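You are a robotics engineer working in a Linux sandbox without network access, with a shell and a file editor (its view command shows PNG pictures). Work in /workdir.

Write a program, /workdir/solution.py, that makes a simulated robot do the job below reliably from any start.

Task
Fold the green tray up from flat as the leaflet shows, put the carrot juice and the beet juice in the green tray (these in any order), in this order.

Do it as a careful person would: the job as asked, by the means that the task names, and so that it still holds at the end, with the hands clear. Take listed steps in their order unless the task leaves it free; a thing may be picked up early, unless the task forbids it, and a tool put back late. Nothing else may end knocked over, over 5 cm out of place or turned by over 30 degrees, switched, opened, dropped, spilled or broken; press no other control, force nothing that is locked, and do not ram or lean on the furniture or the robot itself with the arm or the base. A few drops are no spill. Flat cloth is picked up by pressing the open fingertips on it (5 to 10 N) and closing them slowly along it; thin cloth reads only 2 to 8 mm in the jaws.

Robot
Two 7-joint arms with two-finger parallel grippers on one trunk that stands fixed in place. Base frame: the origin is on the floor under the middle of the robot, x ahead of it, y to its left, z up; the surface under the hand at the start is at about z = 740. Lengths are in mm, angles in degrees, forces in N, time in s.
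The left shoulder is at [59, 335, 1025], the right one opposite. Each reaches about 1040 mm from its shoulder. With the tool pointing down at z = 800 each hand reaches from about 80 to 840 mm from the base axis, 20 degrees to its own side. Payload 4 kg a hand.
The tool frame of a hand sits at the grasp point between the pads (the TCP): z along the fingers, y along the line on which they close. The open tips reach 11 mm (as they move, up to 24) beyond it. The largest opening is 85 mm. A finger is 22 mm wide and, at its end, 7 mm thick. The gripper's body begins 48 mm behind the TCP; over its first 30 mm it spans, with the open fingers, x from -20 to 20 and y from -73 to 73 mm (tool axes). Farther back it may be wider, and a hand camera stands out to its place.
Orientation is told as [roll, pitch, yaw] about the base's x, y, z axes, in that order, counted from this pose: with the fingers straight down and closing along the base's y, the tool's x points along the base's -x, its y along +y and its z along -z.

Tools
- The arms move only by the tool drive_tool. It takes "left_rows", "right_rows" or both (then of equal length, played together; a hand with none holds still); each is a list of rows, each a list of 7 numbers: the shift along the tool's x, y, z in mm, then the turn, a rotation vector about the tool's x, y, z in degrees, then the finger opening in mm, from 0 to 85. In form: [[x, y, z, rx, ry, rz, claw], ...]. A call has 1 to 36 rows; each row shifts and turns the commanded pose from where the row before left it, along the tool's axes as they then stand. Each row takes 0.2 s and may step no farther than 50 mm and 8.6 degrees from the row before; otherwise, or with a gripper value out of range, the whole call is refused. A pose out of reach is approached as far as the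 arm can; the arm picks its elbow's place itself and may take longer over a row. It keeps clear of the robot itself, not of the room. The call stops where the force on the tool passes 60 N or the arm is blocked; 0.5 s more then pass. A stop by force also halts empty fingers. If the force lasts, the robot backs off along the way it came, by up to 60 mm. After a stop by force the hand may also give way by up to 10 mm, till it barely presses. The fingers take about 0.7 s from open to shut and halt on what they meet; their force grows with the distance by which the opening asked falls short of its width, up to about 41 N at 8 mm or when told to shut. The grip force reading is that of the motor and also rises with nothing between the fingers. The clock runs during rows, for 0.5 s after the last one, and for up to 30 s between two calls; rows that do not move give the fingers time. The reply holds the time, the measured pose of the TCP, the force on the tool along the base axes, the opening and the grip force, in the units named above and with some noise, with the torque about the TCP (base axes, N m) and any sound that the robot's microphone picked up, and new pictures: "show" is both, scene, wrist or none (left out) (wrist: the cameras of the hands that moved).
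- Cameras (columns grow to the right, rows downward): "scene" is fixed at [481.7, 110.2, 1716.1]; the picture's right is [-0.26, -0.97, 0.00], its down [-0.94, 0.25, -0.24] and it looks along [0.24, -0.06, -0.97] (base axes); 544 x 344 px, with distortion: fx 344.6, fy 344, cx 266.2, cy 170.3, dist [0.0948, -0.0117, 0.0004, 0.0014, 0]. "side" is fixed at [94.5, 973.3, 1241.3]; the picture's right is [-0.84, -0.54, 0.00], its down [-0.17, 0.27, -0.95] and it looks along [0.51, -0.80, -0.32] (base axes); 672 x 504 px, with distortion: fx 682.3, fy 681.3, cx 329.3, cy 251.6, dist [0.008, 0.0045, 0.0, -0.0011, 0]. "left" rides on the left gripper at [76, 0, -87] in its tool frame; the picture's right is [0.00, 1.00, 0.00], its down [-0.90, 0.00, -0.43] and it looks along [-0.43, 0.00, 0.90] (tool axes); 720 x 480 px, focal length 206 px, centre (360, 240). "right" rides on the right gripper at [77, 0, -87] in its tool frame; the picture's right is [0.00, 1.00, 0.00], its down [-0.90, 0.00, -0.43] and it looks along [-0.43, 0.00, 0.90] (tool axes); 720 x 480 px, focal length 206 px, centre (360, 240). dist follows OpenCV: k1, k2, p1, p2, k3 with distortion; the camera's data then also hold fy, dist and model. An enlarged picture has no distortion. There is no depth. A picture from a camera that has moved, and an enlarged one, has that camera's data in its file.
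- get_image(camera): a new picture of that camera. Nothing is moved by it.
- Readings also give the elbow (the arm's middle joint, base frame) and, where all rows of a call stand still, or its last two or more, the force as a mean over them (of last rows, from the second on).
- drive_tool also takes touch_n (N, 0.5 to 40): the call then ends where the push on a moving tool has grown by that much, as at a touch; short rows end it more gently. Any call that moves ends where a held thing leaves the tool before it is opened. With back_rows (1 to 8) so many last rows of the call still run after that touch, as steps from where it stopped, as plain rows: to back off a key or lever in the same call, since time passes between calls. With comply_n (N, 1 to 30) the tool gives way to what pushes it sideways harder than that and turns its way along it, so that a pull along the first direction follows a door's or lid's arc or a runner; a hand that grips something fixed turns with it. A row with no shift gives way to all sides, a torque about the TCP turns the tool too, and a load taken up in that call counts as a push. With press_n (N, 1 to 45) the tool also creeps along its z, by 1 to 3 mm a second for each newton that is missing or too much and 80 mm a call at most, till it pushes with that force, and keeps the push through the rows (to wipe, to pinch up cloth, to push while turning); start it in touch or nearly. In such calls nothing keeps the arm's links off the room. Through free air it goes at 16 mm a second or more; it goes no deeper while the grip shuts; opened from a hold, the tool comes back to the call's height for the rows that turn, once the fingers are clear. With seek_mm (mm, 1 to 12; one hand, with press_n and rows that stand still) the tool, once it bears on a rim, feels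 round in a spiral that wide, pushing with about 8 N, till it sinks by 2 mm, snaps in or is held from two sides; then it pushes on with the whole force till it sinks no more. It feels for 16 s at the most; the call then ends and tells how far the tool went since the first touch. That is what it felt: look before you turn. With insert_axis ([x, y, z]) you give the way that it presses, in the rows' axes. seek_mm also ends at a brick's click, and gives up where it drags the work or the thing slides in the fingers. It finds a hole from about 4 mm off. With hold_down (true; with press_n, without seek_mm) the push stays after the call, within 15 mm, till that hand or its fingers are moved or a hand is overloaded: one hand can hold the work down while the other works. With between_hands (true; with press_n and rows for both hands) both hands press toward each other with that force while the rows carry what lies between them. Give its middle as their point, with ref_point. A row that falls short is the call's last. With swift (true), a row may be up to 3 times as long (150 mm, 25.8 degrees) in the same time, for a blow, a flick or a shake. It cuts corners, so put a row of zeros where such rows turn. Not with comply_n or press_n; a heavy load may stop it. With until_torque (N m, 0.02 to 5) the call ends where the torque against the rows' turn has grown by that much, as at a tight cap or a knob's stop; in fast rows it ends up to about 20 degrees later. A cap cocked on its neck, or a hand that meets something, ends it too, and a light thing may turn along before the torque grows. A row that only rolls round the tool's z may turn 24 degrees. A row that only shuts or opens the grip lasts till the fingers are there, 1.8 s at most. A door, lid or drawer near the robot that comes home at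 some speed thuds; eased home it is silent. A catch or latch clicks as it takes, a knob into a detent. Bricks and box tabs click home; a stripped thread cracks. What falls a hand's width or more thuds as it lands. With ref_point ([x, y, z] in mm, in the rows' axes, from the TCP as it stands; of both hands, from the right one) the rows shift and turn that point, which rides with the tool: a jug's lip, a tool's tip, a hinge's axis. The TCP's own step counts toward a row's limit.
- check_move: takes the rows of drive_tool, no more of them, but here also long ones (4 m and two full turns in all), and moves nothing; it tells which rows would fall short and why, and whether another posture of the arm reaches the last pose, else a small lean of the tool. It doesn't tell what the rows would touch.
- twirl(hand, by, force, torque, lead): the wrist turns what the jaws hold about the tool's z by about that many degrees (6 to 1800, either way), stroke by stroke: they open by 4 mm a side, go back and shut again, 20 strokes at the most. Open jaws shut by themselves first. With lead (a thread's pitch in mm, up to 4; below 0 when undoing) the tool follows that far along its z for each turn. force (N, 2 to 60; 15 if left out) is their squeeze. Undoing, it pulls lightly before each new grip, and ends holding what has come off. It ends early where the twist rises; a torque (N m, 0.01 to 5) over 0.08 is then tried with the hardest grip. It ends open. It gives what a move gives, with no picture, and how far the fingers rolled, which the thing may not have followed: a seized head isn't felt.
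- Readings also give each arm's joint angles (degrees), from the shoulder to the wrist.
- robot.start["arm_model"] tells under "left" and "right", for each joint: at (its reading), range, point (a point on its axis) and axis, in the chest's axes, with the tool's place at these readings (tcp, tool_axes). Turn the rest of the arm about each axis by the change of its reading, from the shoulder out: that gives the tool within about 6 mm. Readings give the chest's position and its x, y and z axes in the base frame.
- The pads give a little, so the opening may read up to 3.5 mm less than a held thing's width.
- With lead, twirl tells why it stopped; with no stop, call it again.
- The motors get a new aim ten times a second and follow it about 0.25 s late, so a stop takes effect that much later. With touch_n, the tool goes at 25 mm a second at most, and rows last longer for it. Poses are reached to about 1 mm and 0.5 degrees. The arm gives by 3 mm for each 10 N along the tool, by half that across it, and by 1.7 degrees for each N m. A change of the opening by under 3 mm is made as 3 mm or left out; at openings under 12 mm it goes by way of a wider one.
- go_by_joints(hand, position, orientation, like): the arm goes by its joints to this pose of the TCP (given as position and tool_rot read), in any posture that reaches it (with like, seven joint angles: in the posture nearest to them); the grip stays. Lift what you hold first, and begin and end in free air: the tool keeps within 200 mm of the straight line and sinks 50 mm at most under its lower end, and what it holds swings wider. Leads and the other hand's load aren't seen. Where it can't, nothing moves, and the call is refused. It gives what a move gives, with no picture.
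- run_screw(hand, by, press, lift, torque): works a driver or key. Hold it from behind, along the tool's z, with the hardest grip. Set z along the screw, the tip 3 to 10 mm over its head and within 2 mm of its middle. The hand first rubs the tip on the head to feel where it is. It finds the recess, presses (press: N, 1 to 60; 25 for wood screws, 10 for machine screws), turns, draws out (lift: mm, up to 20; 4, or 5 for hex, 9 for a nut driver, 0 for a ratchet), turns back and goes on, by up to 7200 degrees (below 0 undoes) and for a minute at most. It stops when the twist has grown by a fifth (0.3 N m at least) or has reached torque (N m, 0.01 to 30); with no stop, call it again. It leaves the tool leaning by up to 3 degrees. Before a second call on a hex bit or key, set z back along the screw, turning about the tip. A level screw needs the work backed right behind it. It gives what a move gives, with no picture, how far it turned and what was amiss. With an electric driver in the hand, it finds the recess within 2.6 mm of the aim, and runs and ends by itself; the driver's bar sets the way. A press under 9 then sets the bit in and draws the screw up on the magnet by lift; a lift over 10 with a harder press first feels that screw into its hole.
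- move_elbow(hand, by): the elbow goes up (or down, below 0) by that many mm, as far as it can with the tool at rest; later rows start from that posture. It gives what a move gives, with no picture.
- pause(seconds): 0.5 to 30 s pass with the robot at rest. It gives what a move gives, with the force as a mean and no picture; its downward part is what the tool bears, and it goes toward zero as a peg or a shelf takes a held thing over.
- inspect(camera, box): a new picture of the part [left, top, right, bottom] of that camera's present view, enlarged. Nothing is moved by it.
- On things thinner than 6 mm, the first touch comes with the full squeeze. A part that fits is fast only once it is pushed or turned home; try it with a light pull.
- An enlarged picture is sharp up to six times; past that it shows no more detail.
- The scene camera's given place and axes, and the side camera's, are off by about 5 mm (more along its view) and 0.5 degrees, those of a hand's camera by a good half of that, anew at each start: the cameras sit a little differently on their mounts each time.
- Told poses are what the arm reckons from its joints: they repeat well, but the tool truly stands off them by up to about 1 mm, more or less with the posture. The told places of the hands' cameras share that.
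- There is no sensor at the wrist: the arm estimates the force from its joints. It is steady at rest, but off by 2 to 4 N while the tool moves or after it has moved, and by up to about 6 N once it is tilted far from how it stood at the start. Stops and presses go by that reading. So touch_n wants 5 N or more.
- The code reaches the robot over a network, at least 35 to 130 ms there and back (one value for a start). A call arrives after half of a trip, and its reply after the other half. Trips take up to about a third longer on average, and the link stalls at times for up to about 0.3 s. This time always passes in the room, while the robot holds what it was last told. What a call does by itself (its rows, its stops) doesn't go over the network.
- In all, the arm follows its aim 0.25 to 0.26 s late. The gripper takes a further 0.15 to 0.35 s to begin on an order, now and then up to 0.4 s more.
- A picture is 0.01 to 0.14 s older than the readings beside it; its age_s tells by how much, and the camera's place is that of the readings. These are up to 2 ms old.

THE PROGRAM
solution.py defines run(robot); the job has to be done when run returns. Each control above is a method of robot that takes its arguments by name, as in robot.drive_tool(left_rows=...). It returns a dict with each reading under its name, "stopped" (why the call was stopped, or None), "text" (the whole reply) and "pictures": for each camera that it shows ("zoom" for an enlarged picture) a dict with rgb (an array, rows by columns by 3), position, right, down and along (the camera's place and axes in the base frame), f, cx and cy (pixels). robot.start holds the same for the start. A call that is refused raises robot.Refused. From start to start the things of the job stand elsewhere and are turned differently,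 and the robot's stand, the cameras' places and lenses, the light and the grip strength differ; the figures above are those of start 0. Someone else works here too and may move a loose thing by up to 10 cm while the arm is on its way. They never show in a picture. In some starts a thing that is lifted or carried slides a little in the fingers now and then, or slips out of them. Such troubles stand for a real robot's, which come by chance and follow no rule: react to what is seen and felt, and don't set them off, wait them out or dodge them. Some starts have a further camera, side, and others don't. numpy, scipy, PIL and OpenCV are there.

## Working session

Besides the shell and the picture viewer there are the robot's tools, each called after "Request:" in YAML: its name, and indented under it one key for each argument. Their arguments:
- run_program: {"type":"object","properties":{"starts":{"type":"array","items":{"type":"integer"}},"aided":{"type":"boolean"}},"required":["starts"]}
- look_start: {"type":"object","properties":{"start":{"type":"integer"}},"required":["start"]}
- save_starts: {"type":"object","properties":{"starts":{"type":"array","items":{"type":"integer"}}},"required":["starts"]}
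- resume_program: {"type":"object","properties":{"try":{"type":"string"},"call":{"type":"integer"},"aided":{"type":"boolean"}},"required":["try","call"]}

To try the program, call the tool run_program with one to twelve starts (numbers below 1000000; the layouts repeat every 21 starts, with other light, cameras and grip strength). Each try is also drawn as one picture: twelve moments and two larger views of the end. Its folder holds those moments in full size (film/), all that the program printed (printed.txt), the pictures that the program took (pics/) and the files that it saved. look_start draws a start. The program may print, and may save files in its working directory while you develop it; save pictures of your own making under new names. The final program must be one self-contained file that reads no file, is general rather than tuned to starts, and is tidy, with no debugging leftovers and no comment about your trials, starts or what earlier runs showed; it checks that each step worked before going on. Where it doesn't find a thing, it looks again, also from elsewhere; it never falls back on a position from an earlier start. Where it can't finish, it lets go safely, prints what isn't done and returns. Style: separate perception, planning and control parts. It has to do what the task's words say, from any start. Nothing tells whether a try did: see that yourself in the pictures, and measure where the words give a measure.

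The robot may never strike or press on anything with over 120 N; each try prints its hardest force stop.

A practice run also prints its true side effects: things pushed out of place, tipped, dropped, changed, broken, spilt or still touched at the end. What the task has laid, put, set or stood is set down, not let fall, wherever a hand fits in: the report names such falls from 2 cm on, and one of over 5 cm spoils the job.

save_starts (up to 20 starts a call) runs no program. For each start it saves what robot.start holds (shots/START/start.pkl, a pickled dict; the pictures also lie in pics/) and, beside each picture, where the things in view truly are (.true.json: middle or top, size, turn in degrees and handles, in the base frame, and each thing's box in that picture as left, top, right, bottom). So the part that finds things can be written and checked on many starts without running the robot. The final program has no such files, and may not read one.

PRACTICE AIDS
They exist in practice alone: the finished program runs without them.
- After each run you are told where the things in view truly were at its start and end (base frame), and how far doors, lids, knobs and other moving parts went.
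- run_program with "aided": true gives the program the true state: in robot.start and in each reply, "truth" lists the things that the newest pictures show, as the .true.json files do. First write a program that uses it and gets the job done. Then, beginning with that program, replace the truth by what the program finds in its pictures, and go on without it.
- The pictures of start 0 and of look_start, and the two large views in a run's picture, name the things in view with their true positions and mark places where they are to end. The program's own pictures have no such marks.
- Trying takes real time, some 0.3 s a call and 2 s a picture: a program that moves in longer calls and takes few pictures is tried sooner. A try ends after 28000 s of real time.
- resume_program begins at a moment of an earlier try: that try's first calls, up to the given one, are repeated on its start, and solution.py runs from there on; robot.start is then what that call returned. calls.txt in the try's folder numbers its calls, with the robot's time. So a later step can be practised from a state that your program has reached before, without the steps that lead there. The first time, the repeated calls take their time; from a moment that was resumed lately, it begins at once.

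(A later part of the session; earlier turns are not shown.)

```bash
cd /workdir && cat src/32_bottles.py src/23_bottle.py src/40_arms.py
```

```text
# ======================================================================== planning: the bottles

GRIP_HEIGHT = 90.0          # above the bottle's foot, just under its shoulder
APPROACH = 110.0            # the hand comes in along its fingers from this far back
GRIP_OPENING, RELEASE_OPENING = 2 * BOTTLE_RADIUS - 9, 72.0
HOPELESS = -30.0            # a grasp or a spot that is rated lower is not tried

Grasp = namedtuple("Grasp", "hand angle lean camera")   # the wrist leans from the bottle's axis towards a side


def grasp_pose(grasp, bottle, opening=85.0):
    side = bottle.sides(grasp.angle)
    fingers = -cos(grasp.lean) * bottle.axis - sin(grasp.lean) * side
    camera = grasp.camera * (sin(grasp.lean) * bottle.axis - cos(grasp.lean) * side)
    axes = np.column_stack([camera, np.cross(fingers, camera), fingers])
    return Pose(bottle.foot + GRIP_HEIGHT * bottle.axis, axes, opening)


def route_margin(hand, poses, obstacles, level):
    route = stacked(poses)
    centres, radii = hand_spheres(route)
    return min(margin(hand, route, obstacles), (centres[..., 2] - radii).min() - level + 5, AMPLE)


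def standing_room(spot, obstacles):
    """How far a bottle at a spot would stand from the other one and from the table's edge."""
    return min(thing.distance(spot.middle) if isinstance(thing, Bottle) else thing.inside(spot.foot)
               for thing in obstacles) - BOTTLE_RADIUS


def choose_set_down(grasp, held, tray, obstacles):
    """The spot in the tray and the grasp's angle there, with their rating."""
    choices = []
    for u, v in grid([-47, 47], [-14, 0, 14]):
        spot = Bottle(tray.origin + tray.axes @ [u, v, CARD], Z)
        room = standing_room(spot, obstacles)
        for angle in np.arange(0, 360, 20) if room > 3 else ():
            turned = grasp._replace(angle=angle)
            pose = grasp_pose(turned, spot, RELEASE_OPENING)
            route = [pose, pose.shifted(80 * Z), pose.drawn_back(60), pose.drawn_back(APPROACH)]
            spare = min(route_margin(grasp.hand, route, obstacles + [tray], tray.level), room)
            distance, swing = held.gap(pose)
            choices.append((spare - swing / 30 - distance / 200 - abs(v) / 14, turned, spot))
    return max(choices, key=lambda choice: choice[0], default=(-np.inf, None, None))


def choose_grasp(bottle, tray, obstacles, failed):
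    """The best grasp of a bottle from which it can also be stood in the tray, with its rating."""
    if bottle.upright:
        ways = [(angle, lean, 1) for angle, lean in grid(np.arange(0, 360, 15), [15, 30, 45, 58, 70])]
    else:
        ways = grid([-25, 0, 25], [45, 60, 75, 87], [1, -1])
    rated = []
    for grasp in (Grasp(hand, *way) for hand in HANDS for way in ways):
        pose = grasp_pose(grasp, bottle)
        route = [pose, pose.shifted(80 * Z), pose.drawn_back(APPROACH / 2), pose.drawn_back(APPROACH)]
        comfort = (arm_margins(grasp.hand, stacked(route)).max() - abs(grasp.lean - 42)) / 10 - 3 * failed.count(grasp)
        rated.append((route_margin(grasp.hand, route, obstacles + [tray], tray.level) + comfort, grasp))
    rated.sort(key=lambda pair: -pair[0])
    return max(((rating + choose_set_down(grasp, grasp_pose(grasp, bottle), tray, obstacles)[0] - AMPLE, grasp)
                for rating, grasp in rated[:12]), key=lambda pair: pair[0])


def carry_route(hand, start, end, level, obstacles):
    """The lowest level way from start to end that takes the hand and its bottle clear of things."""
    for height in (78, 115, 160):
        ends = [within_reach(hand, pose.at_least(level + GRIP_HEIGHT + height)) for pose in (start, end)]
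        way = stacked([ends[0].towards(ends[1], share) for share in np.linspace(0, 1, 12)])
        load = way.point[:, None] - np.outer([GRIP_HEIGHT - BOTTLE_RADIUS, 0], Z)
        room = min(obstacle.distance(load).min() for obstacle in obstacles) - BOTTLE_RADIUS
        if min(room, margin(hand, way, obstacles)) > ENOUGH:
            break
    return ends

# ======================================================================== perception: the bottles

def ramp(values, start, end):
    return np.clip((values - start) / (end - start), 0, 1)


def draw_bottle(view, bottle):
    """The part of a picture round a bottle, and in it the bottle's parts numbered from 1."""
    parts = [(label, *view.project(points)) for label, points in enumerate(bottle.surfaces().values(), 1)]
    size = np.array(view.shape[::-1])
    pixels = np.vstack([pixels for _, pixels, _ in parts])
    low = np.clip(pixels.min(0) - 8, 0, size - 1).astype(int)
    high = np.clip(pixels.max(0) + 8, low + 1, size).astype(int)
    drawing = np.zeros((high - low)[::-1], np.uint8)
    seen_from_foot = (view.position - bottle.middle) @ bottle.axis < 0
    for label, pixels, depth in parts[::-1] if seen_from_foot else parts:
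        if depth.min() > 20:
            cv2.fillConvexPoly(drawing, cv2.convexHull(fixed_point(pixels - low)), label, shift=SUBPIXEL)
    return np.s_[low[1]:high[1], low[0]:high[0]], drawing


class BottleView:
    """How well each pixel of a view suits the parts of one juice bottle."""

    def __init__(self, view, juice):
        self.view = view
        redness, yellowness = view.red - view.green, view.green - view.blue
        hue = ramp(yellowness, 0.45, 0.65) if juice == "carrot" else ramp(yellowness, 0.2, 0.0)
        self.juice = self.shoulder = ramp(redness, 0.3, 0.48) * hue
        if juice == "beet":         # seen at a slant, the dark shoulder mirrors the table and looks dull
            dull = ramp(redness, 0.1, 0.2) * ramp(redness - yellowness, -0.1, 0.04) * ramp(redness, 0.7, 0.5)
            self.shoulder = np.maximum(self.juice, 0.7 * dull)
        self.white = ramp(view.red - view.blue, 0.34, 0.22) * ramp(abs(redness), 0.2, 0.1) * ramp(view.green, 4.3, 4.7)
        self.known = ~view.covered | view.woody | (self.juice > 0.5)
        # The body carries a label and mirrors the table, so only juice counts there.
        self.suits = [self.known * suit for suit in
                      (self.juice, 2 * self.shoulder - 1, 1.2 * self.white - 0.7 - 1.3 * self.juice)]

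    def overlap(self, bottle):
        part, drawing = draw_bottle(self.view, bottle)
        return sum(suit[part][drawing == label].sum() for label, suit in enumerate(self.suits, 1))

    def likeness(self, bottle):
        """Up to 1: juice in the shoulder, a white cap and neither round them; None if out of sight."""
        part, drawing = draw_bottle(self.view, bottle)
        shoulder, cap = ((drawing == label) & self.known[part] for label in (2, 3))
        around = (cv2.dilate(drawing, disc(6)) > 0) & (cv2.dilate(drawing, disc(2)) == 0)
        if min(shoulder.sum(), cap.sum()) < 25 or (shoulder | cap).sum() < 0.6 * (drawing >= 2).sum():
            return None
        shaded = not bottle.upright and self.view.camera.name in HANDS      # the cap lies in the hand's shadow
        inside = min(1.3 * self.shoulder[part][shoulder].mean(), 0.7 + shaded / 2 + self.suits[2][part][cap].mean(), 1)
        return inside - 2.5 * self.shoulder[part][around].mean() - 0.5 * self.white[part][around].mean()


def likeness(sights, bottle):
    values = [value for value in (sight.likeness(bottle) for sight in sights) if value is not None]
    return sum(values) / (len(values) + 0.2)


def fit_bottle(sights, bottle, step=6.0):
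    """Moves a standing or lying bottle till it fits the pictures best."""
    build, start = partial(Bottle.standing, bottle.level), bottle.middle[:2]
    if not bottle.upright:
        build = partial(Bottle.lying, bottle.level)
        start = (*start, azimuth(bottle.axis), 90 - angle_between(bottle.axis, Z))
    best, _ = pattern_search(lambda v: sum(s.overlap(build(*v)) for s in sights), start, [step] * len(start), 4)
    return build(*best)


def juice_patches(sights, table, heights):
    """Middles of the patches of the juice's colour, taken to be at these heights over the table."""
    middles = []
    for height, sight in product(heights, sights):
        chart = Chart(table.level + height, 4.0)
        near = (table.inside(chart.points) > -20) & (np.linalg.norm(chart.points[..., :2], axis=-1) < 1080)
        patches = cv2.dilate(((chart.lay(sight.view, sight.shoulder) > 0.5) & near).astype(np.uint8), disc(2))
        _, _, sizes, centres = cv2.connectedComponentsWithStats(patches)
        for size, (column, row) in zip(sizes[1:, cv2.CC_STAT_AREA] * chart.cell ** 2, centres[1:]):
            middle = chart.points[int(row), int(column), :2]
            if 700 < size < 16000 and all(np.linalg.norm(middle - other) > 20 for other in middles):
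                middles.append(middle)
    return middles


def search_bottle(sights, table, upright):
    """The likeliest standing or lying bottle on the table, or None."""
    found = []
    for middle in juice_patches(sights, table, (92, 60) if upright else (35,)):
        if upright:
            guesses = [Bottle.standing(table.level, *(middle + shift)) for shift in grid([-14, 0, 14], [-14, 0, 14])]
        else:
            guesses = [Bottle.lying(table.level, *(middle + shift * heading(direction)[:2]), direction, rise)
                       for direction, shift, rise in grid(np.arange(0, 360, 20), [-25, 5, 45], [0, 30])]
        guess = max(guesses, key=lambda bottle: sum(sight.overlap(bottle) for sight in sights))
        if likeness(sights, guess) > -0.1:
            found.append(fit_bottle(sights, guess))
    best = max(found, key=partial(likeness, sights), default=None)
    return best if best and likeness(sights, best) > 0.35 else None

# ======================================================================== control: the arms

MOST_ROWS = 36
CROSSING = 210.0            # height over the table at which the hands travel


def in_steps(start, poses, pace, swing):
    """The way through the poses, cut into steps no longer than pace and swing."""
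    steps = []
    for pose in poses:
        distance, angle = start.gap(pose)
        count = max(int(np.ceil(max(distance / pace, angle / swing) - 1e-6)), 1)
        steps += [start.towards(pose, (i + 1) / count) for i in range(count)]
        start = pose
    return steps


def row_between(a, b):
    turned = Rotation.from_matrix(a.axes.T @ b.axes).as_rotvec(degrees=True)
    return [float(value) for value in (*a.axes.T @ (b.point - a.point), *turned, b.opening)]


class Arms:
    """Moves the hands through poses given in the base frame."""

    def __init__(self, robot):
        self.robot, self.reading = robot, robot.start
        self.aim = {hand: self.pose(hand) for hand in HANDS}
        self.level = STATED_LEVEL
        self.pressing = {}          # the pose that keeps a hand pressing on the tray's floor
        self.heard = ""

    def pose(self, hand):
        return measured_pose(self.reading, hand)

    def upward_force(self, hand):
        return self.reading[hand + "_force"][2]

    def aim_where_it_is(self, hand):
        self.aim[hand] = self.pose(hand).opened(self.aim[hand].opening)

    def drive(self, hand, steps, **options):
        """One call; returns why it was stopped, if it was."""
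        rows = [row_between(a, b) for a, b in zip([self.aim[hand]] + steps, steps)]
        self.reading = self.robot.drive_tool(**{hand + "_rows": rows}, **options)
        self.aim[hand] = steps[-1]
        self.heard += "".join(re.findall(r"heard:(.*)", self.reading["text"]))
        stopped = self.reading["stopped"]
        if "out of reach" in self.reading["text"]:
            self.aim_where_it_is(hand)
        if stopped:                 # a stop relaxes both hands
            for either in HANDS:
                self.aim_where_it_is(either)
            for holder, pose in self.pressing.items():
                if holder != hand:
                    self.drive(holder, in_steps(self.aim[holder], [pose], 5, 3)[:MOST_ROWS])
        return stopped

    def follow(self, hand, poses, pace=45.0, swing=8.0, laden=False, **options):
        """Drives through the poses; card that springs away from an unladen hand is no reason to stop."""
        for _ in range(12):
            steps = in_steps(self.aim[hand], poses, pace, swing)
            stopped, done = self.drive(hand, steps[:MOST_ROWS], **options), MOST_ROWS
            if stopped and (laden or "left the tool" not in stopped):
                raise Setback(stopped)
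            if stopped:
                row = re.search(r"row (\d+)", stopped)
                done = min(int(row[1]) if row else MOST_ROWS, len(steps) - 1)
            poses = steps[done:]
            if not poses:
                return
        raise Setback("the hand does not get on")

    def perform(self, hand, stroke):
        for _ in range(4):
            self.follow(hand, stroke.poses, stroke.pace)
            if self.pose(hand).opening <= stroke.until:
                break
        if self.upward_force(hand) > stroke.limit:
            raise Setback("the fingers bear on something")

    def feel(self, hand, pose, force):
        """Moves slowly towards a pose; True if the hand touched something on the way."""
        stopped = self.drive(hand, in_steps(self.aim[hand], [pose], 10, 3)[:MOST_ROWS], touch_n=force)
        return bool(stopped) and "left the tool" not in stopped

    def set_opening(self, hand, opening):
        self.follow(hand, [self.aim[hand].opened(opening)] * 2)

    def rise(self, hand):
        self.pressing.pop(hand, None)
        if self.aim[hand].point[2] < self.level + CROSSING - 15:
            way = [self.aim[hand].at_least(self.level + height) for height in (110, 160, CROSSING)]
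            self.follow(hand, way[:1] + [within_reach(hand, pose) for pose in way[1:]], 35)

    def travel(self, hand, pose, route=()):
        """Goes high over the table to above a pose, in a posture that suits the route from there on."""
        self.rise(hand)
        pose = within_reach(hand, pose.at_least(self.level + CROSSING))
        swivel = SWIVELS[arm_margins(hand, stacked([pose, *route])).argmax()]
        posture = arm_posture(hand, pose, swivel)[0]
        free = self.aim[hand].point[2] > self.level + CROSSING - 20      # a change of posture swings the hand about
        if free and np.abs(posture - self.reading[hand + "_joint angles"])[[2, 4, 6]].max() > 35:
            self.change_posture(hand, pose, posture)
        self.follow(hand, [pose] * 2)
        self.aim_where_it_is(hand)
        self.confirm(hand, pose)

    def confirm(self, hand, pose):
        distance, angle = self.aim[hand].gap(pose)
        if distance > 20 or angle > 5:
            raise Setback("the hand fell short of its pose")

    def change_posture(self, hand, pose, posture):
        try:
            self.reading = self.robot.go_by_joints(hand=hand, position=pose.point.tolist(), like=posture.tolist(),
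                                                   orientation=reading_from_axes(pose.axes).tolist())
        except self.robot.Refused:
            return
        self.aim_where_it_is(hand)

    def park(self, hand):
        spot = parking_pose(hand, self.aim[hand].opening)
        if np.linalg.norm(self.aim[hand].point - spot.point) > 30:
            self.travel(hand, spot)

    def press(self, hand, pose, depth):
        """Comes down on the tray's floor and keeps pressing on it."""
        self.follow(hand, [pose.shifted(75 * Z)])
        if self.feel(hand, pose.shifted(10 * Z), 9):
            raise Setback("something is in the way of the floor")
        self.follow(hand, [pose.shifted(-depth * Z)] * 2, 4)
        self.pressing[hand] = self.aim[hand]
        if self.upward_force(hand) < 3:
            raise Setback("the floor was not felt")
```

```bash
cd /workdir && python3 - <<'E'
from PIL import Image
d='runs/070_start70018/pics/'
names=['411_scene','415_zoom','416_right','418_zoom','419_right','429_scene','431_left','434_right']
ims=[Image.open(d+n+'.png').convert('RGB') for n in names]
W,H=480,320
m=Image.new('RGB',(W*3,H*3))
for i,im in enumerate(ims):
    im.thumbnail((W,H)) if im.width>W else None
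    m.paste(im,((i%3)*W,(i//3)*H))
m.save('m.png')
E
ls dev; cat src/10_models.py | sed -n 1,260p
```

```text
build.sh
col.py
dbg.py
e1.py
e10.py
e11.py
e12.py
e2.py
e3.py
e4.py
e5.py
e6.py
e7.py
e8.py
e9.py
e_drop.py
e_fine.py
e_loop.py
e_over.py
e_press.py
e_top.py
ends.py
f1.py
f2.py
f3.py
fake.py
final_047.py
final_063.py
kin.py
lay.py
ld.py
lg.sh
lib0.py
mk.sh
mont.py
oa.py
ob.py
oc.py
ol.py
old
ov.py
peek.py
rect.py
rs.py
s1.py
s2.py
s3.py
sub.py
t57.py
t_b.py
t_bot.py
t_plan.py
t_scene.py
t_track.py
tm.py
tw.py

# ======================================================================== models

CARD = 1.6                      # thickness of the card
HALF_LENGTH, HALF_WIDTH = 90.5, 55.7
WALL = 51.5                     # height of a long wall
EAR_CREASE = 88.3
END_PANELS = {"outer": 51.9, "top": 4.5, "inner": 50.1}     # lengths of an end's walls and the strip between them
END_FLAP = sum(END_PANELS.values())
LOCKED_END = (89.5, 87.0, 92.0)     # the angles of their creases once the tabs are in the slots

Panel = namedtuple("Panel", "parent crease outward outline")


def blank_panels():
    """The panels of the flat blank, parents first, keyed by kind and side."""
    def shape(su, sv, corners):
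        return np.array([[su * u, sv * v, 0.0] for u, v in corners])

    def both_halves(corners):
        return corners + [(u, -v) for u, v in reversed(corners)]

    floor = both_halves([(-HALF_LENGTH, HALF_WIDTH), (HALF_LENGTH, HALF_WIDTH)])
    panels = {"floor": Panel(None, None, None, shape(1, 1, floor))}
    wall = [(-EAR_CREASE, HALF_WIDTH), (-EAR_CREASE, 107.2), (EAR_CREASE, 107.2), (EAR_CREASE, HALF_WIDTH)]
    ear = [(EAR_CREASE, 58.3), (EAR_CREASE, 106), (113, 104.5), (139.4, 90.5), (139.4, 62.3), (135.4, 58.3)]
    for sv in (-1, 1):
        panels["wall", sv] = Panel("floor", sv * HALF_WIDTH * V, sv * V, shape(1, sv, wall))
        for su in (-1, 1):
            panels["ear", su, sv] = Panel(("wall", sv), su * EAR_CREASE * U, su * U, shape(su, sv, ear))
    end = {"outer": [(HALF_LENGTH, 56.5), (142.4, 56.5)],
           "top": [(142.4, 54.5), (146.9, 54.5)],
           "inner": [(146.9, 53.3), (HALF_LENGTH + END_FLAP, 50.5)]}
    for su in (-1, 1):
        parent = "floor"
        for kind, corners in end.items():
            panels[kind, su] = Panel(parent, su * corners[0][0] * U, su * U, shape(su, 1, both_halves(corners)))
            parent = (kind, su)
    return panels


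PANELS = blank_panels()
CREASES = [key for key in PANELS if key != "floor"]


def end_shape(end, outer, top, inner):
    return {("outer", end): outer, ("top", end): top, ("inner", end): inner}


def locked_shape(end):
    return end_shape(end, *LOCKED_END) | {("ear", end, side): 90.0 for side in (-1, 1)}


class Tray:
    """Where the tray lies, how far each crease is folded and which ends have been pressed home."""

    def __init__(self, level, values):
        self.level = level
        self.values = dict.fromkeys(CREASES, 0.0) | {("seated", -1): False, ("seated", 1): False} | values

    def __getitem__(self, key):
        return self.values[key]

    def changed(self, values):
        return Tray(self.level, self.values | values)

    @property
    def place(self):
        return np.array([self["x"], self["y"], self["yaw"]])

    @property
    def origin(self):
        return np.array([self["x"], self["y"], self.level])

    @property
    def axes(self):
        return turn(Z, self["yaw"])

    def locked(self, end):
        return self["outer", end] > 80 and self["top", end] + self["inner", end] > 150

    def settled_creases(self):
        """The angles that the locked ends leave no doubt about."""
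        ends = [end for end in (-1, 1) if self.locked(end)]
        walls = {("wall", side): 88.0 for side in (-1, 1)} if len(ends) == 2 else {}
        return walls | {key: angle for end in ends for key, angle in locked_shape(end).items()}

    def local(self, points):
        return (points - self.origin) @ self.axes

    def to_base(self, pose):
        return Pose(self.origin + self.axes @ pose.point, self.axes @ pose.axes, pose.opening)

    def panel_frames(self):
        """For each panel the rotation and shift that take its flat outline to the base frame."""
        frames = {"floor": (self.axes, self.origin + CARD / 2 * Z)}
        for key in CREASES:
            panel = PANELS[key]
            axes, shift = frames[panel.parent]
            folded = axes @ turn(np.cross(panel.outward, Z), self[key])
            frames[key] = (folded, shift + (axes - folded) @ panel.crease)
        return frames

    def outlines(self):
        return [PANELS[key].outline @ axes.T + shift for key, (axes, shift) in self.panel_frames().items()]

    def rim(self, spacing=25.0):
        """Points round all panels, in the tray's frame."""
        points = np.vstack([np.vstack([o, along_outline(o, spacing)[0]]) for o in self.outlines()])
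        return self.local(points)

    def distance(self, points):
        """Distance to the walls of the finished tray."""
        u, v, z = np.moveaxis(np.abs(self.local(points)), -1, 0)
        aside = np.abs(np.maximum(u - (HALF_LENGTH - 2), v - HALF_WIDTH)) - 3
        return np.hypot(aside.clip(0), (z - WALL - CARD).clip(0))

    def holds(self, bottle):
        u, v, _ = np.abs(self.local(bottle.foot))
        return bottle.upright and u < HALF_LENGTH - 20 and v < HALF_WIDTH - 18


JUICES = ("carrot", "beet")
BOTTLE_RADIUS, BOTTLE_HEIGHT = 26.0, 132.0
BOTTLE_PARTS = {"body": ((0, 24.5), (3, 26), (84, 26)),        # rings as height and radius
                "shoulder": ((84, 26), (93, 26), (116, 16)),
                "cap": ((118, 18.5), (132, 18.5))}


class Bottle(namedtuple("Bottle", "foot axis")):
    @classmethod
    def standing(cls, level, x, y):
        return cls(np.array([x, y, level]), Z)

    @classmethod
    def lying(cls, level, x, y, direction, rise=0.0):
        """Flat on the table, or propped on something with its cap end risen by an angle."""
        rise = np.clip(rise, -50, 70)
        axis = cos(rise) * heading(direction) + sin(rise) * Z
        afloat = cls(np.array([x, y, 0]) - axis * BOTTLE_HEIGHT / 2, axis)
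        return cls(afloat.foot + (level - afloat.level) * Z, axis)

    @property
    def upright(self):
        return self.axis[2] > 0.99

    @property
    def level(self):
        """The height of its lowest point."""
        return self.foot[2] + min(height * self.axis[2] - radius * np.hypot(*self.axis[:2])
                                  for rings in BOTTLE_PARTS.values() for height, radius in rings)

    @property
    def middle(self):
        return self.foot + self.axis * BOTTLE_HEIGHT / 2

    def sides(self, angles):
        """Directions square to the axis; for a lying bottle, angle 0 is straight up."""
        return turn(self.axis, angles) @ unit(np.cross(self.axis, np.cross(U if self.upright else Z, self.axis)))

    def surfaces(self):
        """Points on each part."""
        ring = self.sides(np.arange(0, 360, 20))
        return {part: np.vstack([self.foot + height * self.axis + radius * ring for height, radius in rings])
                for part, rings in BOTTLE_PARTS.items()}

    def distance(self, points):
        along = (points - self.middle) @ self.axis
        radial = np.linalg.norm(points - self.middle - along[..., None] * self.axis, axis=-1) - BOTTLE_RADIUS
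        axial = np.abs(along) - BOTTLE_HEIGHT / 2
        return np.hypot(radial.clip(0), axial.clip(0)) + np.maximum(radial, axial).clip(None, 0)


PAD_HALF_WIDTH, PAD_THICKNESS = 11.0, 7.0


def finger_reach(opening):
    """How far the fingertips stand beyond the tool's centre: the fingers swing on links."""
    link, shut = 57.15, sin(-6)
    return 24 - link * (np.sqrt(1 - shut ** 2) - np.sqrt(1 - (shut + opening / 2 / link) ** 2))


def tips_at(point, axes, opening):
    """The pose that puts the middle between the fingertips at a point."""
    return Pose(point - finger_reach(opening) * axes[:, 2], axes, opening)


def camera_point(pose):
    return pose.point + pose.axes @ [76, 0, -87]


def hand_spheres(pose):
    """Centres and radii of spheres that cover fingers, camera and wrist."""
    tip, half = finger_reach(pose.opening), pose.opening / 2
    spheres = [(0, 0, -70, 28), (0, 0, -108, 42), (0, 0, -155, 48), (0, 0, -205, 48), (0, 0, -255, 48),
               (0, 0, -305, 52), (84, 0, -98, 27), (55, 0, -114, 13)]
    for side in (-1, 1):
        spheres += [(0, side * (half + 3), tip - 9, 11), (0, side * (half + 4), tip - 28, 12),
                    (0, side * (0.85 * half + 20), tip - 54, 17), (0, side * (46 + 0.22 * half), -60, 20),
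                    (62, side * 20, -168, 31)]
    spheres = np.array(spheres, float)
    return pose.point[..., None, :] + spheres[:, :3] @ np.swapaxes(pose.axes, -1, -2), spheres[:, 3]


SHOULDER = np.array([60.0, 333.0, 1025.0])      # of the left arm; the right one is its mirror image
UPPER_ARM, FOREARM, WRIST_TO_TOOL = 421.0, 314.0, 309.5
JOINT_LIMITS = np.array([175, 126, 175, 145, 175, 117, 175.0])
MIRROR = {"left": np.ones(3), "right": np.array([1.0, -1.0, 1.0])}


def arm_posture(hand, pose, swivel):
    """Joint angles for a pose with the elbow swung outwards by swivel, and the reach to spare."""
    mirror = MIRROR[hand]
    y, z = pose.axes[..., 1] * mirror * mirror[1], pose.axes[..., 2] * mirror
    wrist = pose.point * mirror - WRIST_TO_TOOL * z - SHOULDER
    distance = np.linalg.norm(wrist, axis=-1, keepdims=True)
    line, length = wrist / distance, np.minimum(distance, UPPER_ARM + FOREARM - 0.5)
    ahead = (UPPER_ARM ** 2 - FOREARM ** 2 + length ** 2) / (2 * length)
    up = unit(Z - line * line[..., 2:])
    aside = np.sqrt(np.maximum(UPPER_ARM ** 2 - ahead ** 2, 0))
    elbow = ahead * line + aside * (cos(swivel) * up + sin(swivel) * np.cross(up, line))
    upper, fore = unit(elbow), unit(length * line - elbow)
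    axis2, axis4, axis6 = unit(np.cross(Z, upper)), unit(np.cross(upper, fore)), unit(np.cross(fore, z))
    joints = [-azimuth(upper), angle_between(upper, Z), angle_about(axis2, axis4, upper), angle_between(upper, fore),
              angle_about(axis4, axis6, fore), angle_between(fore, z), angle_about(axis6, -y, z)]
    return np.stack(joints, -1), UPPER_ARM + FOREARM - distance[..., 0]


def other_hand(hand):
    return HANDS[hand == "left"]


def parking_pose(hand, opening=0.0):
    """Where an idle hand waits, out of the other's way and of the scene camera's view."""
    return Pose([410, 330, 1020] * MIRROR[hand], tool_axes(heading(-135) * MIRROR[hand]), opening)


def distance_to_parked(hand, points):
    """Distance to a column round a parked hand and its wrist."""
    x, y, z = np.moveaxis(points - parking_pose(hand).point, -1, 0)
    return np.sqrt(x ** 2 + y ** 2 + (z - 85).clip(None, 0) ** 2) - 120


def measured_pose(reading, hand):
    return Pose(np.array(reading[hand + "_position"], float), axes_from_reading(reading[hand + "_tool_rot"]),
                float(np.clip(reading[hand + "_opening"], 0, 85)))


def robot_spheres(reading):
    """Spheres that cover both arms as they stand in a reading."""
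    centres, radii = [], []
    for hand in HANDS:
        pose = measured_pose(reading, hand)
        elbow, wrist = np.array(reading[hand + "_elbow"]), pose.point - WRIST_TO_TOOL * pose.axes[:, 2]
        arm = np.vstack([np.linspace(wrist, elbow, 8), np.linspace(elbow, SHOULDER * MIRROR[hand], 9)])
        spheres, sizes = hand_spheres(pose)
        centres += [spheres, arm]
        radii += [sizes, np.full(len(arm), 68.0)]
    return np.vstack(centres), np.concatenate(radii)
```

View /workdir/m.png

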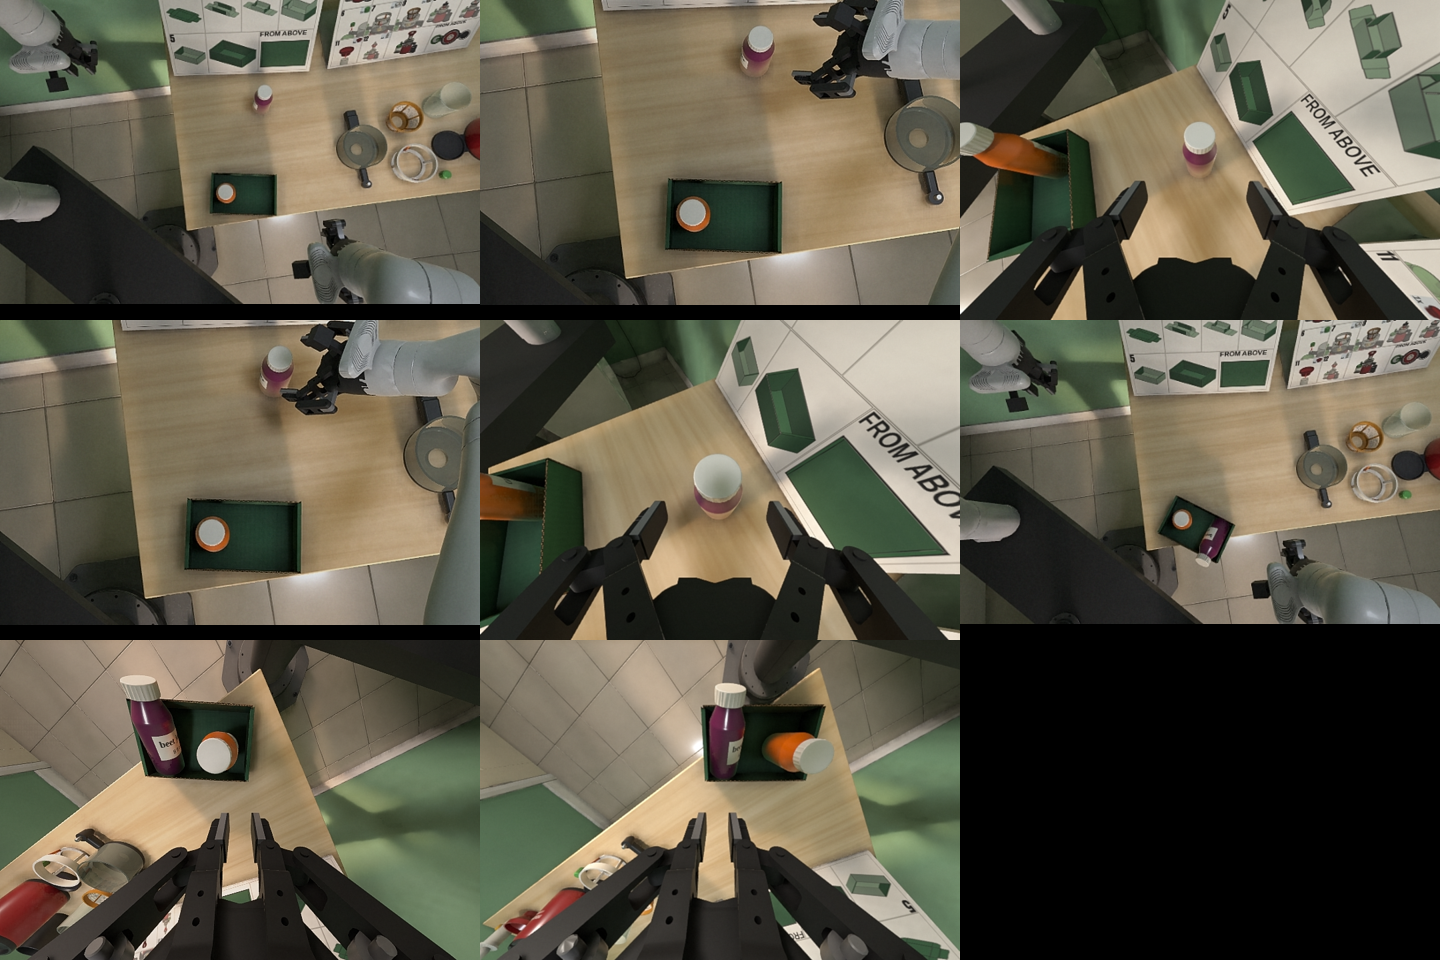

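```bash
cd /workdir && cat dev/build.sh; echo ----; cat dev/dbg.py; echo ----; cat dev/e_drop.py; echo ----; cat dev/rs.py | head -60; echo ----; cat src/24_eyes.py; cat src/31_room.py
```

```text
#!/bin/bash
# build.sh [final] : concatenates src (and the development wrapper) into solution.py
cd /workdir
python3 - "$@" <<'P'
import glob,sys
s='\n'.join(open(f).read() for f in sorted(glob.glob('src/*.py')))
if sys.argv[1:2]!=['final']: s+=open('dev/dbg.py').read()+'\n'+'\n'.join(sys.argv[1:])+'\n'
open('solution.py','w').write(s); compile(s,'solution.py','exec')
P
----


# ======================================================================== development wrapper (not part of the final file)
import pickle, time, traceback
np.set_printoptions(precision=1, suppress=True, linewidth=200)
class Spy:
    def __init__(s, robot):
        s._r=robot; s.start=robot.start; s.Refused=robot.Refused; s.n=0; s.truth={}; s.last=robot.start; s.pics=[]; s.note(robot.start)
    flip=None
    def note(s,r):
        for t in r.get('truth') or []:
            if t['name']=='green tray' and s.flip is None: s.flip=t['yaw']%360<180
        for t in r.get('truth') or []:
            n=t['name']
            if s.flip: n=' '.join({'left':'right','right':'left','front':'back','back':'front'}.get(w,w) for w in n.split())
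            s.truth[n]=t
    def __getattr__(s, name):
        f=getattr(s._r,name)
        def g(**k):
            try: r=f(**k)
            except s.Refused as e: LOG('REFUSED',name,str(e)[:200]); raise
            s.n+=1; s.last=r if 'clock' in r else s.last
            s.note(r)
            for l in r['text'].split('\n'):
                if 'out of reach' in l or any(w in l.lower() for w in('click','sound','thud','crack','heard','microphone')): LOG('  TEXT',l[:170])
            if r['stopped'] and 'as much as was asked' not in r['stopped']: LOG('  STOP',r['stopped'][:90])
            return r
        return g
SPY=None
LOGF=None
def LOG(*a): _print(f'[{SPY.n}|{SPY.last.get("clock",0):.0f}]',*a,file=LOGF,flush=True)
import builtins; _print=builtins.print
def print(*a,**k): LOG('PRINT',*a); _print(*a,**k)
NAMES={('wall',-1):'front wall',('wall',1):'back wall'}
for su,e in((-1,'left'),(1,'right')):
    NAMES.update({('ear',su,-1):e+' front ear',('ear',su,1):e+' back ear',('outer',su):e+' outer wall',('top',su):e+' wall top',('inner',su):e+' inner wall'})
short=lambda n:''.join(w[0] for w in n.split()).upper()
SHOWN={}
def state(eyes):
    T=SPY.truth; t=eyes.tray; out=f'{t.place}'
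    g=T.get('green tray')
    if g: out+=f' err{t.place-[*g["centre"][:2],(g["yaw"]+180)%180-180]}'
    for k,n in NAMES.items():
        tr=T.get('green tray '+n,{}).get('now'); cur=(t[k],tr or 0)
        if max(abs(a-b) for a,b in zip(cur,SHOWN.get(k,(0,0))))>3.5:
            SHOWN[k]=cur; out+=f' {short(n)}={t[k]:.0f}'+(f'/{tr:.0f}' if tr is not None else '')
    return out
def wrap(cls,name,before=None,after=None):
    f=getattr(cls,name)
    def g(self,*a,**k):
        if before: before(self,*a,**k)
        r=f(self,*a,**k)
        if after: after(self,r,*a,**k)
        return r
    setattr(cls,name,g)
DATA=[]
def keep(kind,eyes,views,**k):
    if SAVE:
        pickle.dump(dict(kind=kind,level=eyes.tray.level,tray=eyes.tray.values,bottles={j:tuple(b) for j,b in eyes.bottles.items()},truth=dict(SPY.truth),
            views=[(v.camera.name,v.camera.mount,v.camera.cast,{**v.picture,'rgb':cv2.imencode('.png',v.picture['rgb'])[1]},v.reading) for v in views],**k),open(f'look_{SPY.n:03d}_{kind}.pkl','wb'))
SAVE=True
wrap(View,'__init__',after=lambda s,r,c,p,reading:setattr(s,'reading',{k:v for k,v in reading.items() if k.startswith(HANDS)}))
wrap(Eyes,'calibrate',before=lambda s,v,l:keep('cal',s,v),after=lambda s,r,v,l:LOG('calibrate',r,f'level {s.tray.level:.1f}',[round(agreement([x],s.tray),2) for x in v],state(s)))
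wrap(Eyes,'track_tray',before=lambda s,v,o=():keep('tray',s,v,outcomes=o),after=lambda s,r,v,o=():(o or not r or agreement(v,s.tray)<.85 or VERBOSE) and LOG(' tray',f'{agreement(v,s.tray):.2f}',state(s)))
VERBOSE=False
wrap(Eyes,'map_table',after=lambda s,r,v:(pickle.dump((s.table.things,s.table.edges),open('table.pkl','wb')),LOG('edges',[(round(float(azimuth(n))),round(float(o))) for n,o in s.table.edges])))
SEENB={}
def bots(s,r,v,but=None):
    for j in JUICES:
        b=s.bottles.get(j); t=SPY.truth.get(j+' juice')
        if b is None: LOG(' bottle',j,'unknown'); continue
        e=b.middle[:2]-t['centre'][:2] if t else np.zeros(2)
        if j not in SEENB or np.linalg.norm(SEENB[j]-b.middle)>8 or np.linalg.norm(e)>8:
            SEENB[j]=b.middle; LOG(' bottle',j,j in r,b.middle,'' if b.upright else 'LYING',f'like {likeness([BottleView(x,j) for x in v],b):.2f}',*([e,t['tilt']] if t else []))
wrap(Eyes,'track_bottles',before=lambda s,v,but=None:JOB.steps or keep('bottle',s,v),after=bots)
wrap(Job,'slide',before=lambda s,p,g:LOG('slide',s.eyes.tray.place,'->',p,g.hand),after=lambda s,r,p,g:LOG(' slid',state(s.eyes)))
FORCES=[]; NOW=''
def wb(s,step,st,a):
    global NOW; NOW=step.name; FORCES.clear(); LOG(step.name,st.hand[0],st.axes[:2,0].round().astype(int),f'try {a}' if a else '',f'm{choose_stance(step,s.site())[1]:.0f}')
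wrap(Job,'work',before=wb,after=lambda s,r,step,st,a:FORCE and LOG('  F',' '.join(FORCES)))
FORCE=False
wrap(Arms,'follow',after=lambda s,r,h,p,pace=45,*a,**k:pace<20 and FORCES.append(f'{np.hypot(*s.reading[h+"_force"][:2]):.0f},{s.reading[h+"_force"][2]:.0f}'))
wrap(Job,'pick_up',before=lambda s,j,g:LOG('pick',j,g),after=lambda s,r,j,g:LOG(' grip',s.arms.pose(g.hand).opening,s.arms.reading[g.hand+'_grasp_force']))
wrap(Job,'move_bottle',after=lambda s,r,j,g:LOG(' placed',s.eyes.tray.local(s.eyes.bottles[j].foot)))
def inhand(s,r,j,g):
    v=s.eyes.view(g.hand); keep('held',s.eyes,[v,s.eyes.close_up()],juice=j,grasp=tuple(g)); t=SPY.truth.get(j+' juice'); p=s.arms.pose(g.hand)
    if t: LOG(' held',np.array(t['centre'])-(p.point-(GRIP_HEIGHT-66)*Z),t['tilt'],p.opening)
wrap(Job,'bring_over_tray',after=inhand)
wrap(Arms,'feel',after=lambda s,r,h,p,f:JOB.steps or LOG(' feel',r,f'{s.pose(h).point[2]-p.point[2]-8:.1f}',s.reading[h+'_force']))
def jinit(s,r,robot):
    global JOB; JOB=s
wrap(Job,'__init__',after=jinit)
RESUME=None; EDIT=None
_survey=Job.survey
def survey(s):
    if not RESUME: return _survey(s)
    d=pickle.load(open('/workdir/runs/'+RESUME[0],'rb')); e=s.eyes
    import glob
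    for f in sorted(glob.glob('/workdir/runs/'+RESUME[0].split('/')[0]+'/look_*_tray.pkl'))[:7]+['/workdir/runs/'+RESUME[0]]:
        for name,mount,cast,pic,reading in pickle.load(open(f,'rb'))['views']: e.cameras[name].mount=mount; e.cameras[name].cast=cast
    e.tray=Tray(d['level'],d['tray']); s.arms.level=d['level']; e.bottles={j:Bottle(*b) for j,b in d['bottles'].items()}
    v=e.view('scene'); e.table=Table(v,[],e.tray); e.table.things&=e.table.chart.lay(v,v.covered)==0; e.table.leave_out(e.bottles.values())
    tf='/workdir/runs/'+RESUME[0].split('/')[0]+'/table.pkl'
    import os
    if os.path.exists(tf): e.table.things,e.table.edges=pickle.load(open(tf,'rb')); e.table.leave_out([])
    pickle.dump((e.table.things,e.table.edges),open('table.pkl','wb'))
    s.steps=s.steps[RESUME[1]:]; s.settled=True
    if s.steps:
        for h in HANDS:
            if s.arms.upward_force(h)>10:
                g=next(s.steps[0].stances()).holder
                if g.hand==h and s.arms.pose(h).gap(e.tray.to_base(g.pose))[1]<5: s.holder=g; s.arms.aim[h]=s.arms.pressing[h]=s.arms.aim[h].shifted(-s.arms.upward_force(h)/3*Z).opened(g.pose.opening)
    s.look([h for h in HANDS if s.arms.pose(h).point[0]>430],d.get('outcomes',()))
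    if EDIT: EDIT(s)
Job.survey=survey
TRACE=()
def trace(s,r,h,p,pace=45,*a,**k):
    if pace<30 and JOB.steps and any(w in NOW for w in TRACE):
        t=SPY.truth; t0=dict(SHOWN2); out=''
        for k_,n in NAMES.items():
            v=t.get('green tray '+n,{}).get('now')
            if v is not None and abs(v-SHOWN2.get(n,0))>1: SHOWN2[n]=v; out+=f' {short(n)}={v:.0f}'
        q=s.pose(h); LOG('   ',JOB.eyes.tray.local(q.point+q.axes[:,2]*finger_reach(q.opening)).round().astype(int),f'op{q.opening:.0f} g{s.reading[h+"_grasp_force"]:.0f} F',(JOB.eyes.tray.axes.T@s.reading[h+'_force']).round().astype(int),*([s.reading[other_hand(h)+'_force']] if BOTH else []),out)
SHOWN2={}; BOTH=False
def peek(s,r,h,p,pace=45,*a,**k):
    if pace<30 and JOB.steps and any(w in NOW for w in TRACE): SPY.get_image(camera=h)
wrap(Arms,'follow',after=peek); wrap(Arms,'follow',after=trace)
FINE=0; STOP_AFTER=None
_follow=Arms.follow
def fine(s,h,p,pace=45.,swing=8.,laden=False,**k):
    if FINE and pace<20 and JOB.steps and any(w in NOW for w in TRACE):
        st=in_steps(s.aim[h],p,pace,swing)
        for i in range(0,len(st),FINE): _follow(s,h,st[i:i+FINE],pace,swing,laden,**k)
    else: _follow(s,h,p,pace,swing,laden,**k)
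Arms.follow=fine
NWORK=[0]
def wa(s,r,step,st,a):
    NWORK[0]+=1
    if STOP_AFTER and NWORK[0]>=STOP_AFTER: raise SystemExit
wrap(Job,'work',after=wa)
_run=run
def run(robot):
    global SPY,LOGF
    SPY=Spy(robot); t=time.time(); LOGF=open('log.txt','w')
    try: _run(SPY)
    except SystemExit: pass
    except Exception: print(traceback.format_exc())
    if 'truth' in robot.start:
        SPY.get_image(camera='scene'); SHOWN.clear()
    LOG('end',state(JOB.eyes),f'real {time.time()-t:.0f}s cpu {time.process_time():.0f}s')
----
SAVE=False
def EDIT(s):
    sd=s.set_down; n=[0]
    def drop(hand,pose):
        n[0]+=1
        if n[0] in (1,3):
            s.arms.set_opening(hand,70); s.arms.robot.pause(seconds=2); LOG('dropped'); raise Setback('harness drop')
        sd(hand,pose)
    s.set_down=drop
----
import sys,re
# rs.py run look -> the call to resume at
run,n=sys.argv[1],int(sys.argv[2])
L=[l.split() for l in open(f'/workdir/runs/{run}/calls.txt') if l[0].isdigit()]
first=int(L[0][0]); 
import glob
log=open(f'/workdir/runs/{run}/log.txt').read().strip().split('\n')[-1]
total=int(re.match(r'\[(\d+)',log)[1]); off=int(L[-1][0])-total
k=n+off
d={int(l[0]):l[-1] for l in L}
while d[k] in('inspect','get_image'): k-=1
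print('resume at',k)
----

# ======================================================================== perception: keeping track

STATED_LEVEL = 740.0        # the table's rough height; it is felt for before the work begins


class Eyes:
    """Takes the pictures and keeps what is known of table, tray and bottles."""

    def __init__(self, robot, arms):
        self.robot, self.arms = robot, arms
        self.cameras = {name: Camera(name) for name in ("scene", *HANDS)}
        self.tray = Tray(STATED_LEVEL, {"x": 0.0, "y": 0.0, "yaw": -90.0})
        self.table = None
        self.bottles = {}
        self.scene = None

    def obstacles(self, but=None):
        return [self.table] + [bottle for juice, bottle in self.bottles.items() if juice != but]

    def view(self, name):
        view = View(self.cameras[name], self.robot.get_image(camera=name)["pictures"][name], self.arms.reading)
        if name == "scene":
            self.scene = view
        return view

    def close_up(self):
        """The scene camera's picture, enlarged round the tray and the bottles."""
        blank = Tray(self.tray.level, dict(zip(PLACE, self.tray.place)))
        points = blank.outlines() + [points for b in self.bottles.values() for points in b.surfaces().values()]
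        pixels, size = self.scene.pixels(np.vstack(points)), np.array(self.scene.shape[::-1])
        extent = size * min(((np.ptp(pixels, axis=0) + 30) / size).max(), 1)
        low = np.clip((pixels.min(0) + pixels.max(0) - extent) / 2, 0, size - extent)
        reply = self.robot.inspect(camera="scene", box=[int(value) for value in (*low, *(low + extent))])
        return View(self.cameras["scene"], reply["pictures"]["zoom"], self.arms.reading)

    def find_blank(self, views):
        """Searches for the flat blank in views of different cameras, whose mounts are not yet known."""
        tray = search_tray(views, self.tray.changed({"yaw": -90.0}))
        for view in views:
            balance_colours(view, tray)
        for _ in range(2):
            tray = fit_edges(views, tray, dict.fromkeys(PLACE, 10.0), [view.camera for view in views])
        found = agreement(views, tray) > 0.6
        self.forget_mounts()
        if found:
            self.tray = tray
        return found

    def forget_mounts(self):
        for camera in self.cameras.values():
            camera.mount = np.zeros(6)

    def calibrate(self, views, least_agreement):
        """Learns the cameras' mounting errors from views of the blank; False if they disagree."""
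        hand_views = [view for view in views if view.camera.name in HANDS]
        tray = fit_silhouette(hand_views, self.tray, dict.fromkeys(PLACE, 4.0))
        for _ in range(2):
            tray = fit_edges(hand_views, tray, dict.fromkeys(PLACE, 20.0), [self.cameras[hand] for hand in HANDS])
        for view in views:
            if view not in hand_views:
                apparent = fit_silhouette([view], tray, dict.fromkeys(PLACE, 4.0))
                view.camera.mount[:3] += view.told_axes.T @ (tray.origin - apparent.origin)
            balance_colours(view, tray)
        tray = fit_edges(views, tray, dict.fromkeys(PLACE, 20.0), list(self.cameras.values()))
        if min(agreement([view], tray) for view in views) < least_agreement:
            self.forget_mounts()
            return False
        self.tray = tray
        return True

    def map_table(self, views):
        self.table = Table(self.view("scene"), [view for view in views if view.camera.name in HANDS], self.tray)
        self.track_bottles([self.scene])

    def track_bottles(self, views, but=None):
        """Refits each bottle, searching where it is not as it was; returns those that were seen."""
        seen = []
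        for juice in (juice for juice in JUICES if juice != but):
            sights, known = [BottleView(view, juice) for view in views], self.bottles.get(juice)
            if known and all(sight.likeness(known) is None for sight in sights):
                continue
            found = [fit_bottle(sights, known, 3.0)] if known else []
            if not found or likeness(sights, found[0]) < 0.5:
                found += [search_bottle(sights, self.table, upright) for upright in (True, False)]
            best = max(filter(None, found), key=lambda b: likeness(sights, b) + 0.15 * b.upright, default=None)
            if best and likeness(sights, best) > 0.3:
                if not known:
                    self.table.leave_out([best])
                self.bottles[juice] = best
                seen.append(juice)
        return seen

    def track_tray(self, views, outcomes=()):
        """Refits the tray, searching if it is not where it was; False if it was not recognised."""
        for view in views:
            for bottle in self.bottles.values():
                part, drawing = draw_bottle(view, bottle)
                view.hidden[part] |= cv2.dilate(drawing, disc(4)) > 0
            view.classify()
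        tray = refit_tray(views, self.tray, outcomes)
        if agreement(views, tray) < 0.8:
            tray = max(tray, refit_tray(views, search_tray(views, self.tray), outcomes), key=partial(agreement, views))
        found = agreement(views, tray) > 0.5
        if found:
            self.tray = tray
        return found

# ======================================================================== planning: reach and room
# A margin is the least of the mm of reach, degrees of joint travel and mm of room to spare.

AMPLE, ENOUGH = 14.0, 4.0
SWIVELS = (25.0, 12.0, 38.0)


def stacked(poses):
    return Pose(np.array([p.point for p in poses]), np.array([p.axes for p in poses]), max(p.opening for p in poses))


def placed(route, origins, axes):
    """A stacked route in the tray's frame as it lies in the base frame for each of many places."""
    return Pose(origins[:, None] + route.point @ axes.swapaxes(1, 2), axes[:, None] @ route.axes, route.opening)


def arm_margins(hand, route):
    """For each swivel of the elbow, the arm's margin along a stacked route."""
    margins = []
    for rank, swivel in enumerate(SWIVELS):
        joints, reach = arm_posture(hand, route, swivel)
        travel = (JOINT_LIMITS - np.abs(joints)).min(-1) - 6 - 2 * rank
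        wraps = np.ptp(joints[..., 6], axis=-1) > 200
        margins.append(np.minimum(np.minimum(travel, reach).min(-1) - 100 * wraps, 2 * AMPLE - rank))
    return np.array(margins)


def margin(hand, route, obstacles):
    centres, radii = hand_spheres(route)
    distances = [obstacle.distance(centres) for obstacle in obstacles] + [distance_to_parked(other_hand(hand), centres)]
    return np.minimum(arm_margins(hand, route).max(0), (np.min(distances, 0) - radii).min((-1, -2)))


def within_reach(hand, pose):
    """The pose, drawn level towards the shoulder if it lies too far out."""
    inwards = unit((SHOULDER * MIRROR[hand] - pose.point) * [1, 1, 0])
    for _ in range(40):
        if arm_posture(hand, pose, SWIVELS[0])[1] > AMPLE:
            break
        pose = pose._replace(point=pose.point + 5 * inwards)
    return pose


def outermost(poses):
    """Those poses of a route that lie farthest out, low and high, in eight directions."""
    points = np.array([pose.point for pose in poses])
    directions = [heading(a) + rise * Z for a, rise in grid(np.arange(0, 360, 45), [-0.3, 0.3])]
    chosen = []
    for index in sorted({int((points @ direction).argmax()) for direction in directions}):
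        if all(np.linalg.norm(points[index] - points[other]) > 12 for other in chosen):
            chosen.append(index)
    return [poses[index] for index in chosen]


def work_poses(step, stance):
    """The poses of a step's first go."""
    return [pose for stroke in step.strokes(stance, Tray(0.0, {}), 0) for pose in stroke.poses]


def slide_grips():
    """Open fingers that press on the floor's middle."""
    return [Grip(hand, tips_at(np.zeros(3), tool_axes(camera), 85), 4) for camera in (-V, V) for hand in HANDS]


class Sites:
    """Many places for the tray at once, rated for the work that is to be done there."""

    def __init__(self, places, table, obstacles):
        self.places, self.table, self.obstacles = places, table, obstacles
        self.origins = np.column_stack([places[:, :2], np.full(len(places), table.level)])
        self.axes = turn(Z, places[:, 2])

    def only(self, keep):
        return Sites(self.places[keep], self.table, self.obstacles)

    def points(self, points):
        return self.origins[:, None] + np.asarray(points) @ self.axes.swapaxes(1, 2)

    def hand_margin(self, hand, poses):
        return margin(hand, placed(stacked(poses), self.origins, self.axes), self.obstacles)

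    def card_room(self, tray):
        rim = self.points(tray.rim(20.0))
        return np.min([obstacle.distance(rim).min(-1) for obstacle in self.obstacles], 0)

    def footing(self):
        return self.table.inside(self.points(PANELS["floor"].outline)).min(-1)

    def stance_margin(self, step, stance):
        poses = work_poses(step, stance)
        margins = [self.hand_margin(stance.hand, outermost(poses)),
                   self.hand_margin(stance.holder.hand, [stance.holder.pose])]
        scraping = [p.point + side * (p.opening + PAD_THICKNESS) / 2 * p.axes[:, 1] for p in poses for side in (-1, 1)
                    if p.point[2] < finger_reach(p.opening) and np.hypot(*p.point[:2]) > 90]
        if scraping:        # the pads must not catch on the table's edge
            inside = self.table.inside(self.points(scraping))
            margins.append(np.maximum(inside.min(-1) + 8, -inside.max(-1) - PAD_HALF_WIDTH - 2))
        return np.min(margins, 0)

    def stance_margins(self, step):
        """One row for each of the step's stances; earlier ones are slightly preferred."""
        return np.array([np.minimum(self.stance_margin(step, stance), AMPLE) - 0.3 * rank
                         for rank, stance in enumerate(step.stances())])


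def site_of(tray, table, obstacles):
    return Sites(tray.place[None], table, obstacles)


def choose_stance(step, site, attempt=0):
    """The best stance and its margin; after every second failed attempt, the next best that has enough."""
    margins = site.stance_margins(step)[:, 0]
    chosen = np.argsort(-margins)[attempt // 2 % max((margins > ENOUGH).sum(), 1)]
    return list(step.stances())[chosen], margins[chosen]


def choose_slide(steps, tray, table, obstacles):
    """Where to slide the tray for the next steps and with which grip; None to leave it.

    A place is rated by the margin of the next step; what later steps lack there, which would
    call for a further slide, and the length of the slide count against it.
    """
    here = site_of(tray, table, obstacles)
    shifts = grid(np.arange(-180, 181, 12), np.arange(-180, 181, 12), np.arange(-30, 31, 5))
    shifts = shifts[np.abs(shifts[:, 2]) <= np.hypot(*shifts[:, :2].T) / 5]    # it turns only while it slides
    sites = Sites(tray.place + shifts, table, obstacles)
    sites = sites.only((np.abs(sites.places[:, 2] + 90) < 65) & (np.hypot(*shifts[:, :2].T) < 190)
                       & (np.abs(sites.places[:, 1]) < 220) & (np.abs(sites.places[:, 0] - 540) < 150)
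                       & (sites.footing() > ENOUGH) | ~shifts.any(1))
    room = min(here.card_room(tray)[0] - 2, 10)
    for share in (1, 0.75, 0.5, 0.25, 0.1):
        way = Sites(tray.place + share * (sites.places - tray.place), table, obstacles)
        sites = sites.only(way.card_room(tray) > room)
    grips = slide_grips()
    slides = np.array([np.minimum(here.hand_margin(grip.hand, [grip.pose]), sites.hand_margin(grip.hand, [grip.pose]))
                       for grip in grips]).clip(None, AMPLE)
    moves = (sites.places - tray.place) * [1, 1, 2]
    moved = moves.any(1)
    rating = np.where(moved, np.minimum(slides.max(0), ENOUGH) - ENOUGH - 2 - np.linalg.norm(moves, axis=1) / 60, 0)
    rating += np.minimum(sites.footing(), AMPLE) / 4
    alive = np.ones(len(rating), bool)
    for order, step in enumerate(steps):
        margins = sites.only(alive).stance_margins(step).max(0)
        lack = AMPLE - margins + 2 * np.maximum(ENOUGH - margins, 0)
        rating[alive] -= lack if order == 0 else np.minimum(lack, 20) * 0.6 * 0.9 ** order
        alive &= rating > rating[alive].max() - 40
    best = np.flatnonzero(alive)[rating[alive].argmax()]
    return (sites.places[best], grips[slides[:, best].argmax()]) if moved[best] else None
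```

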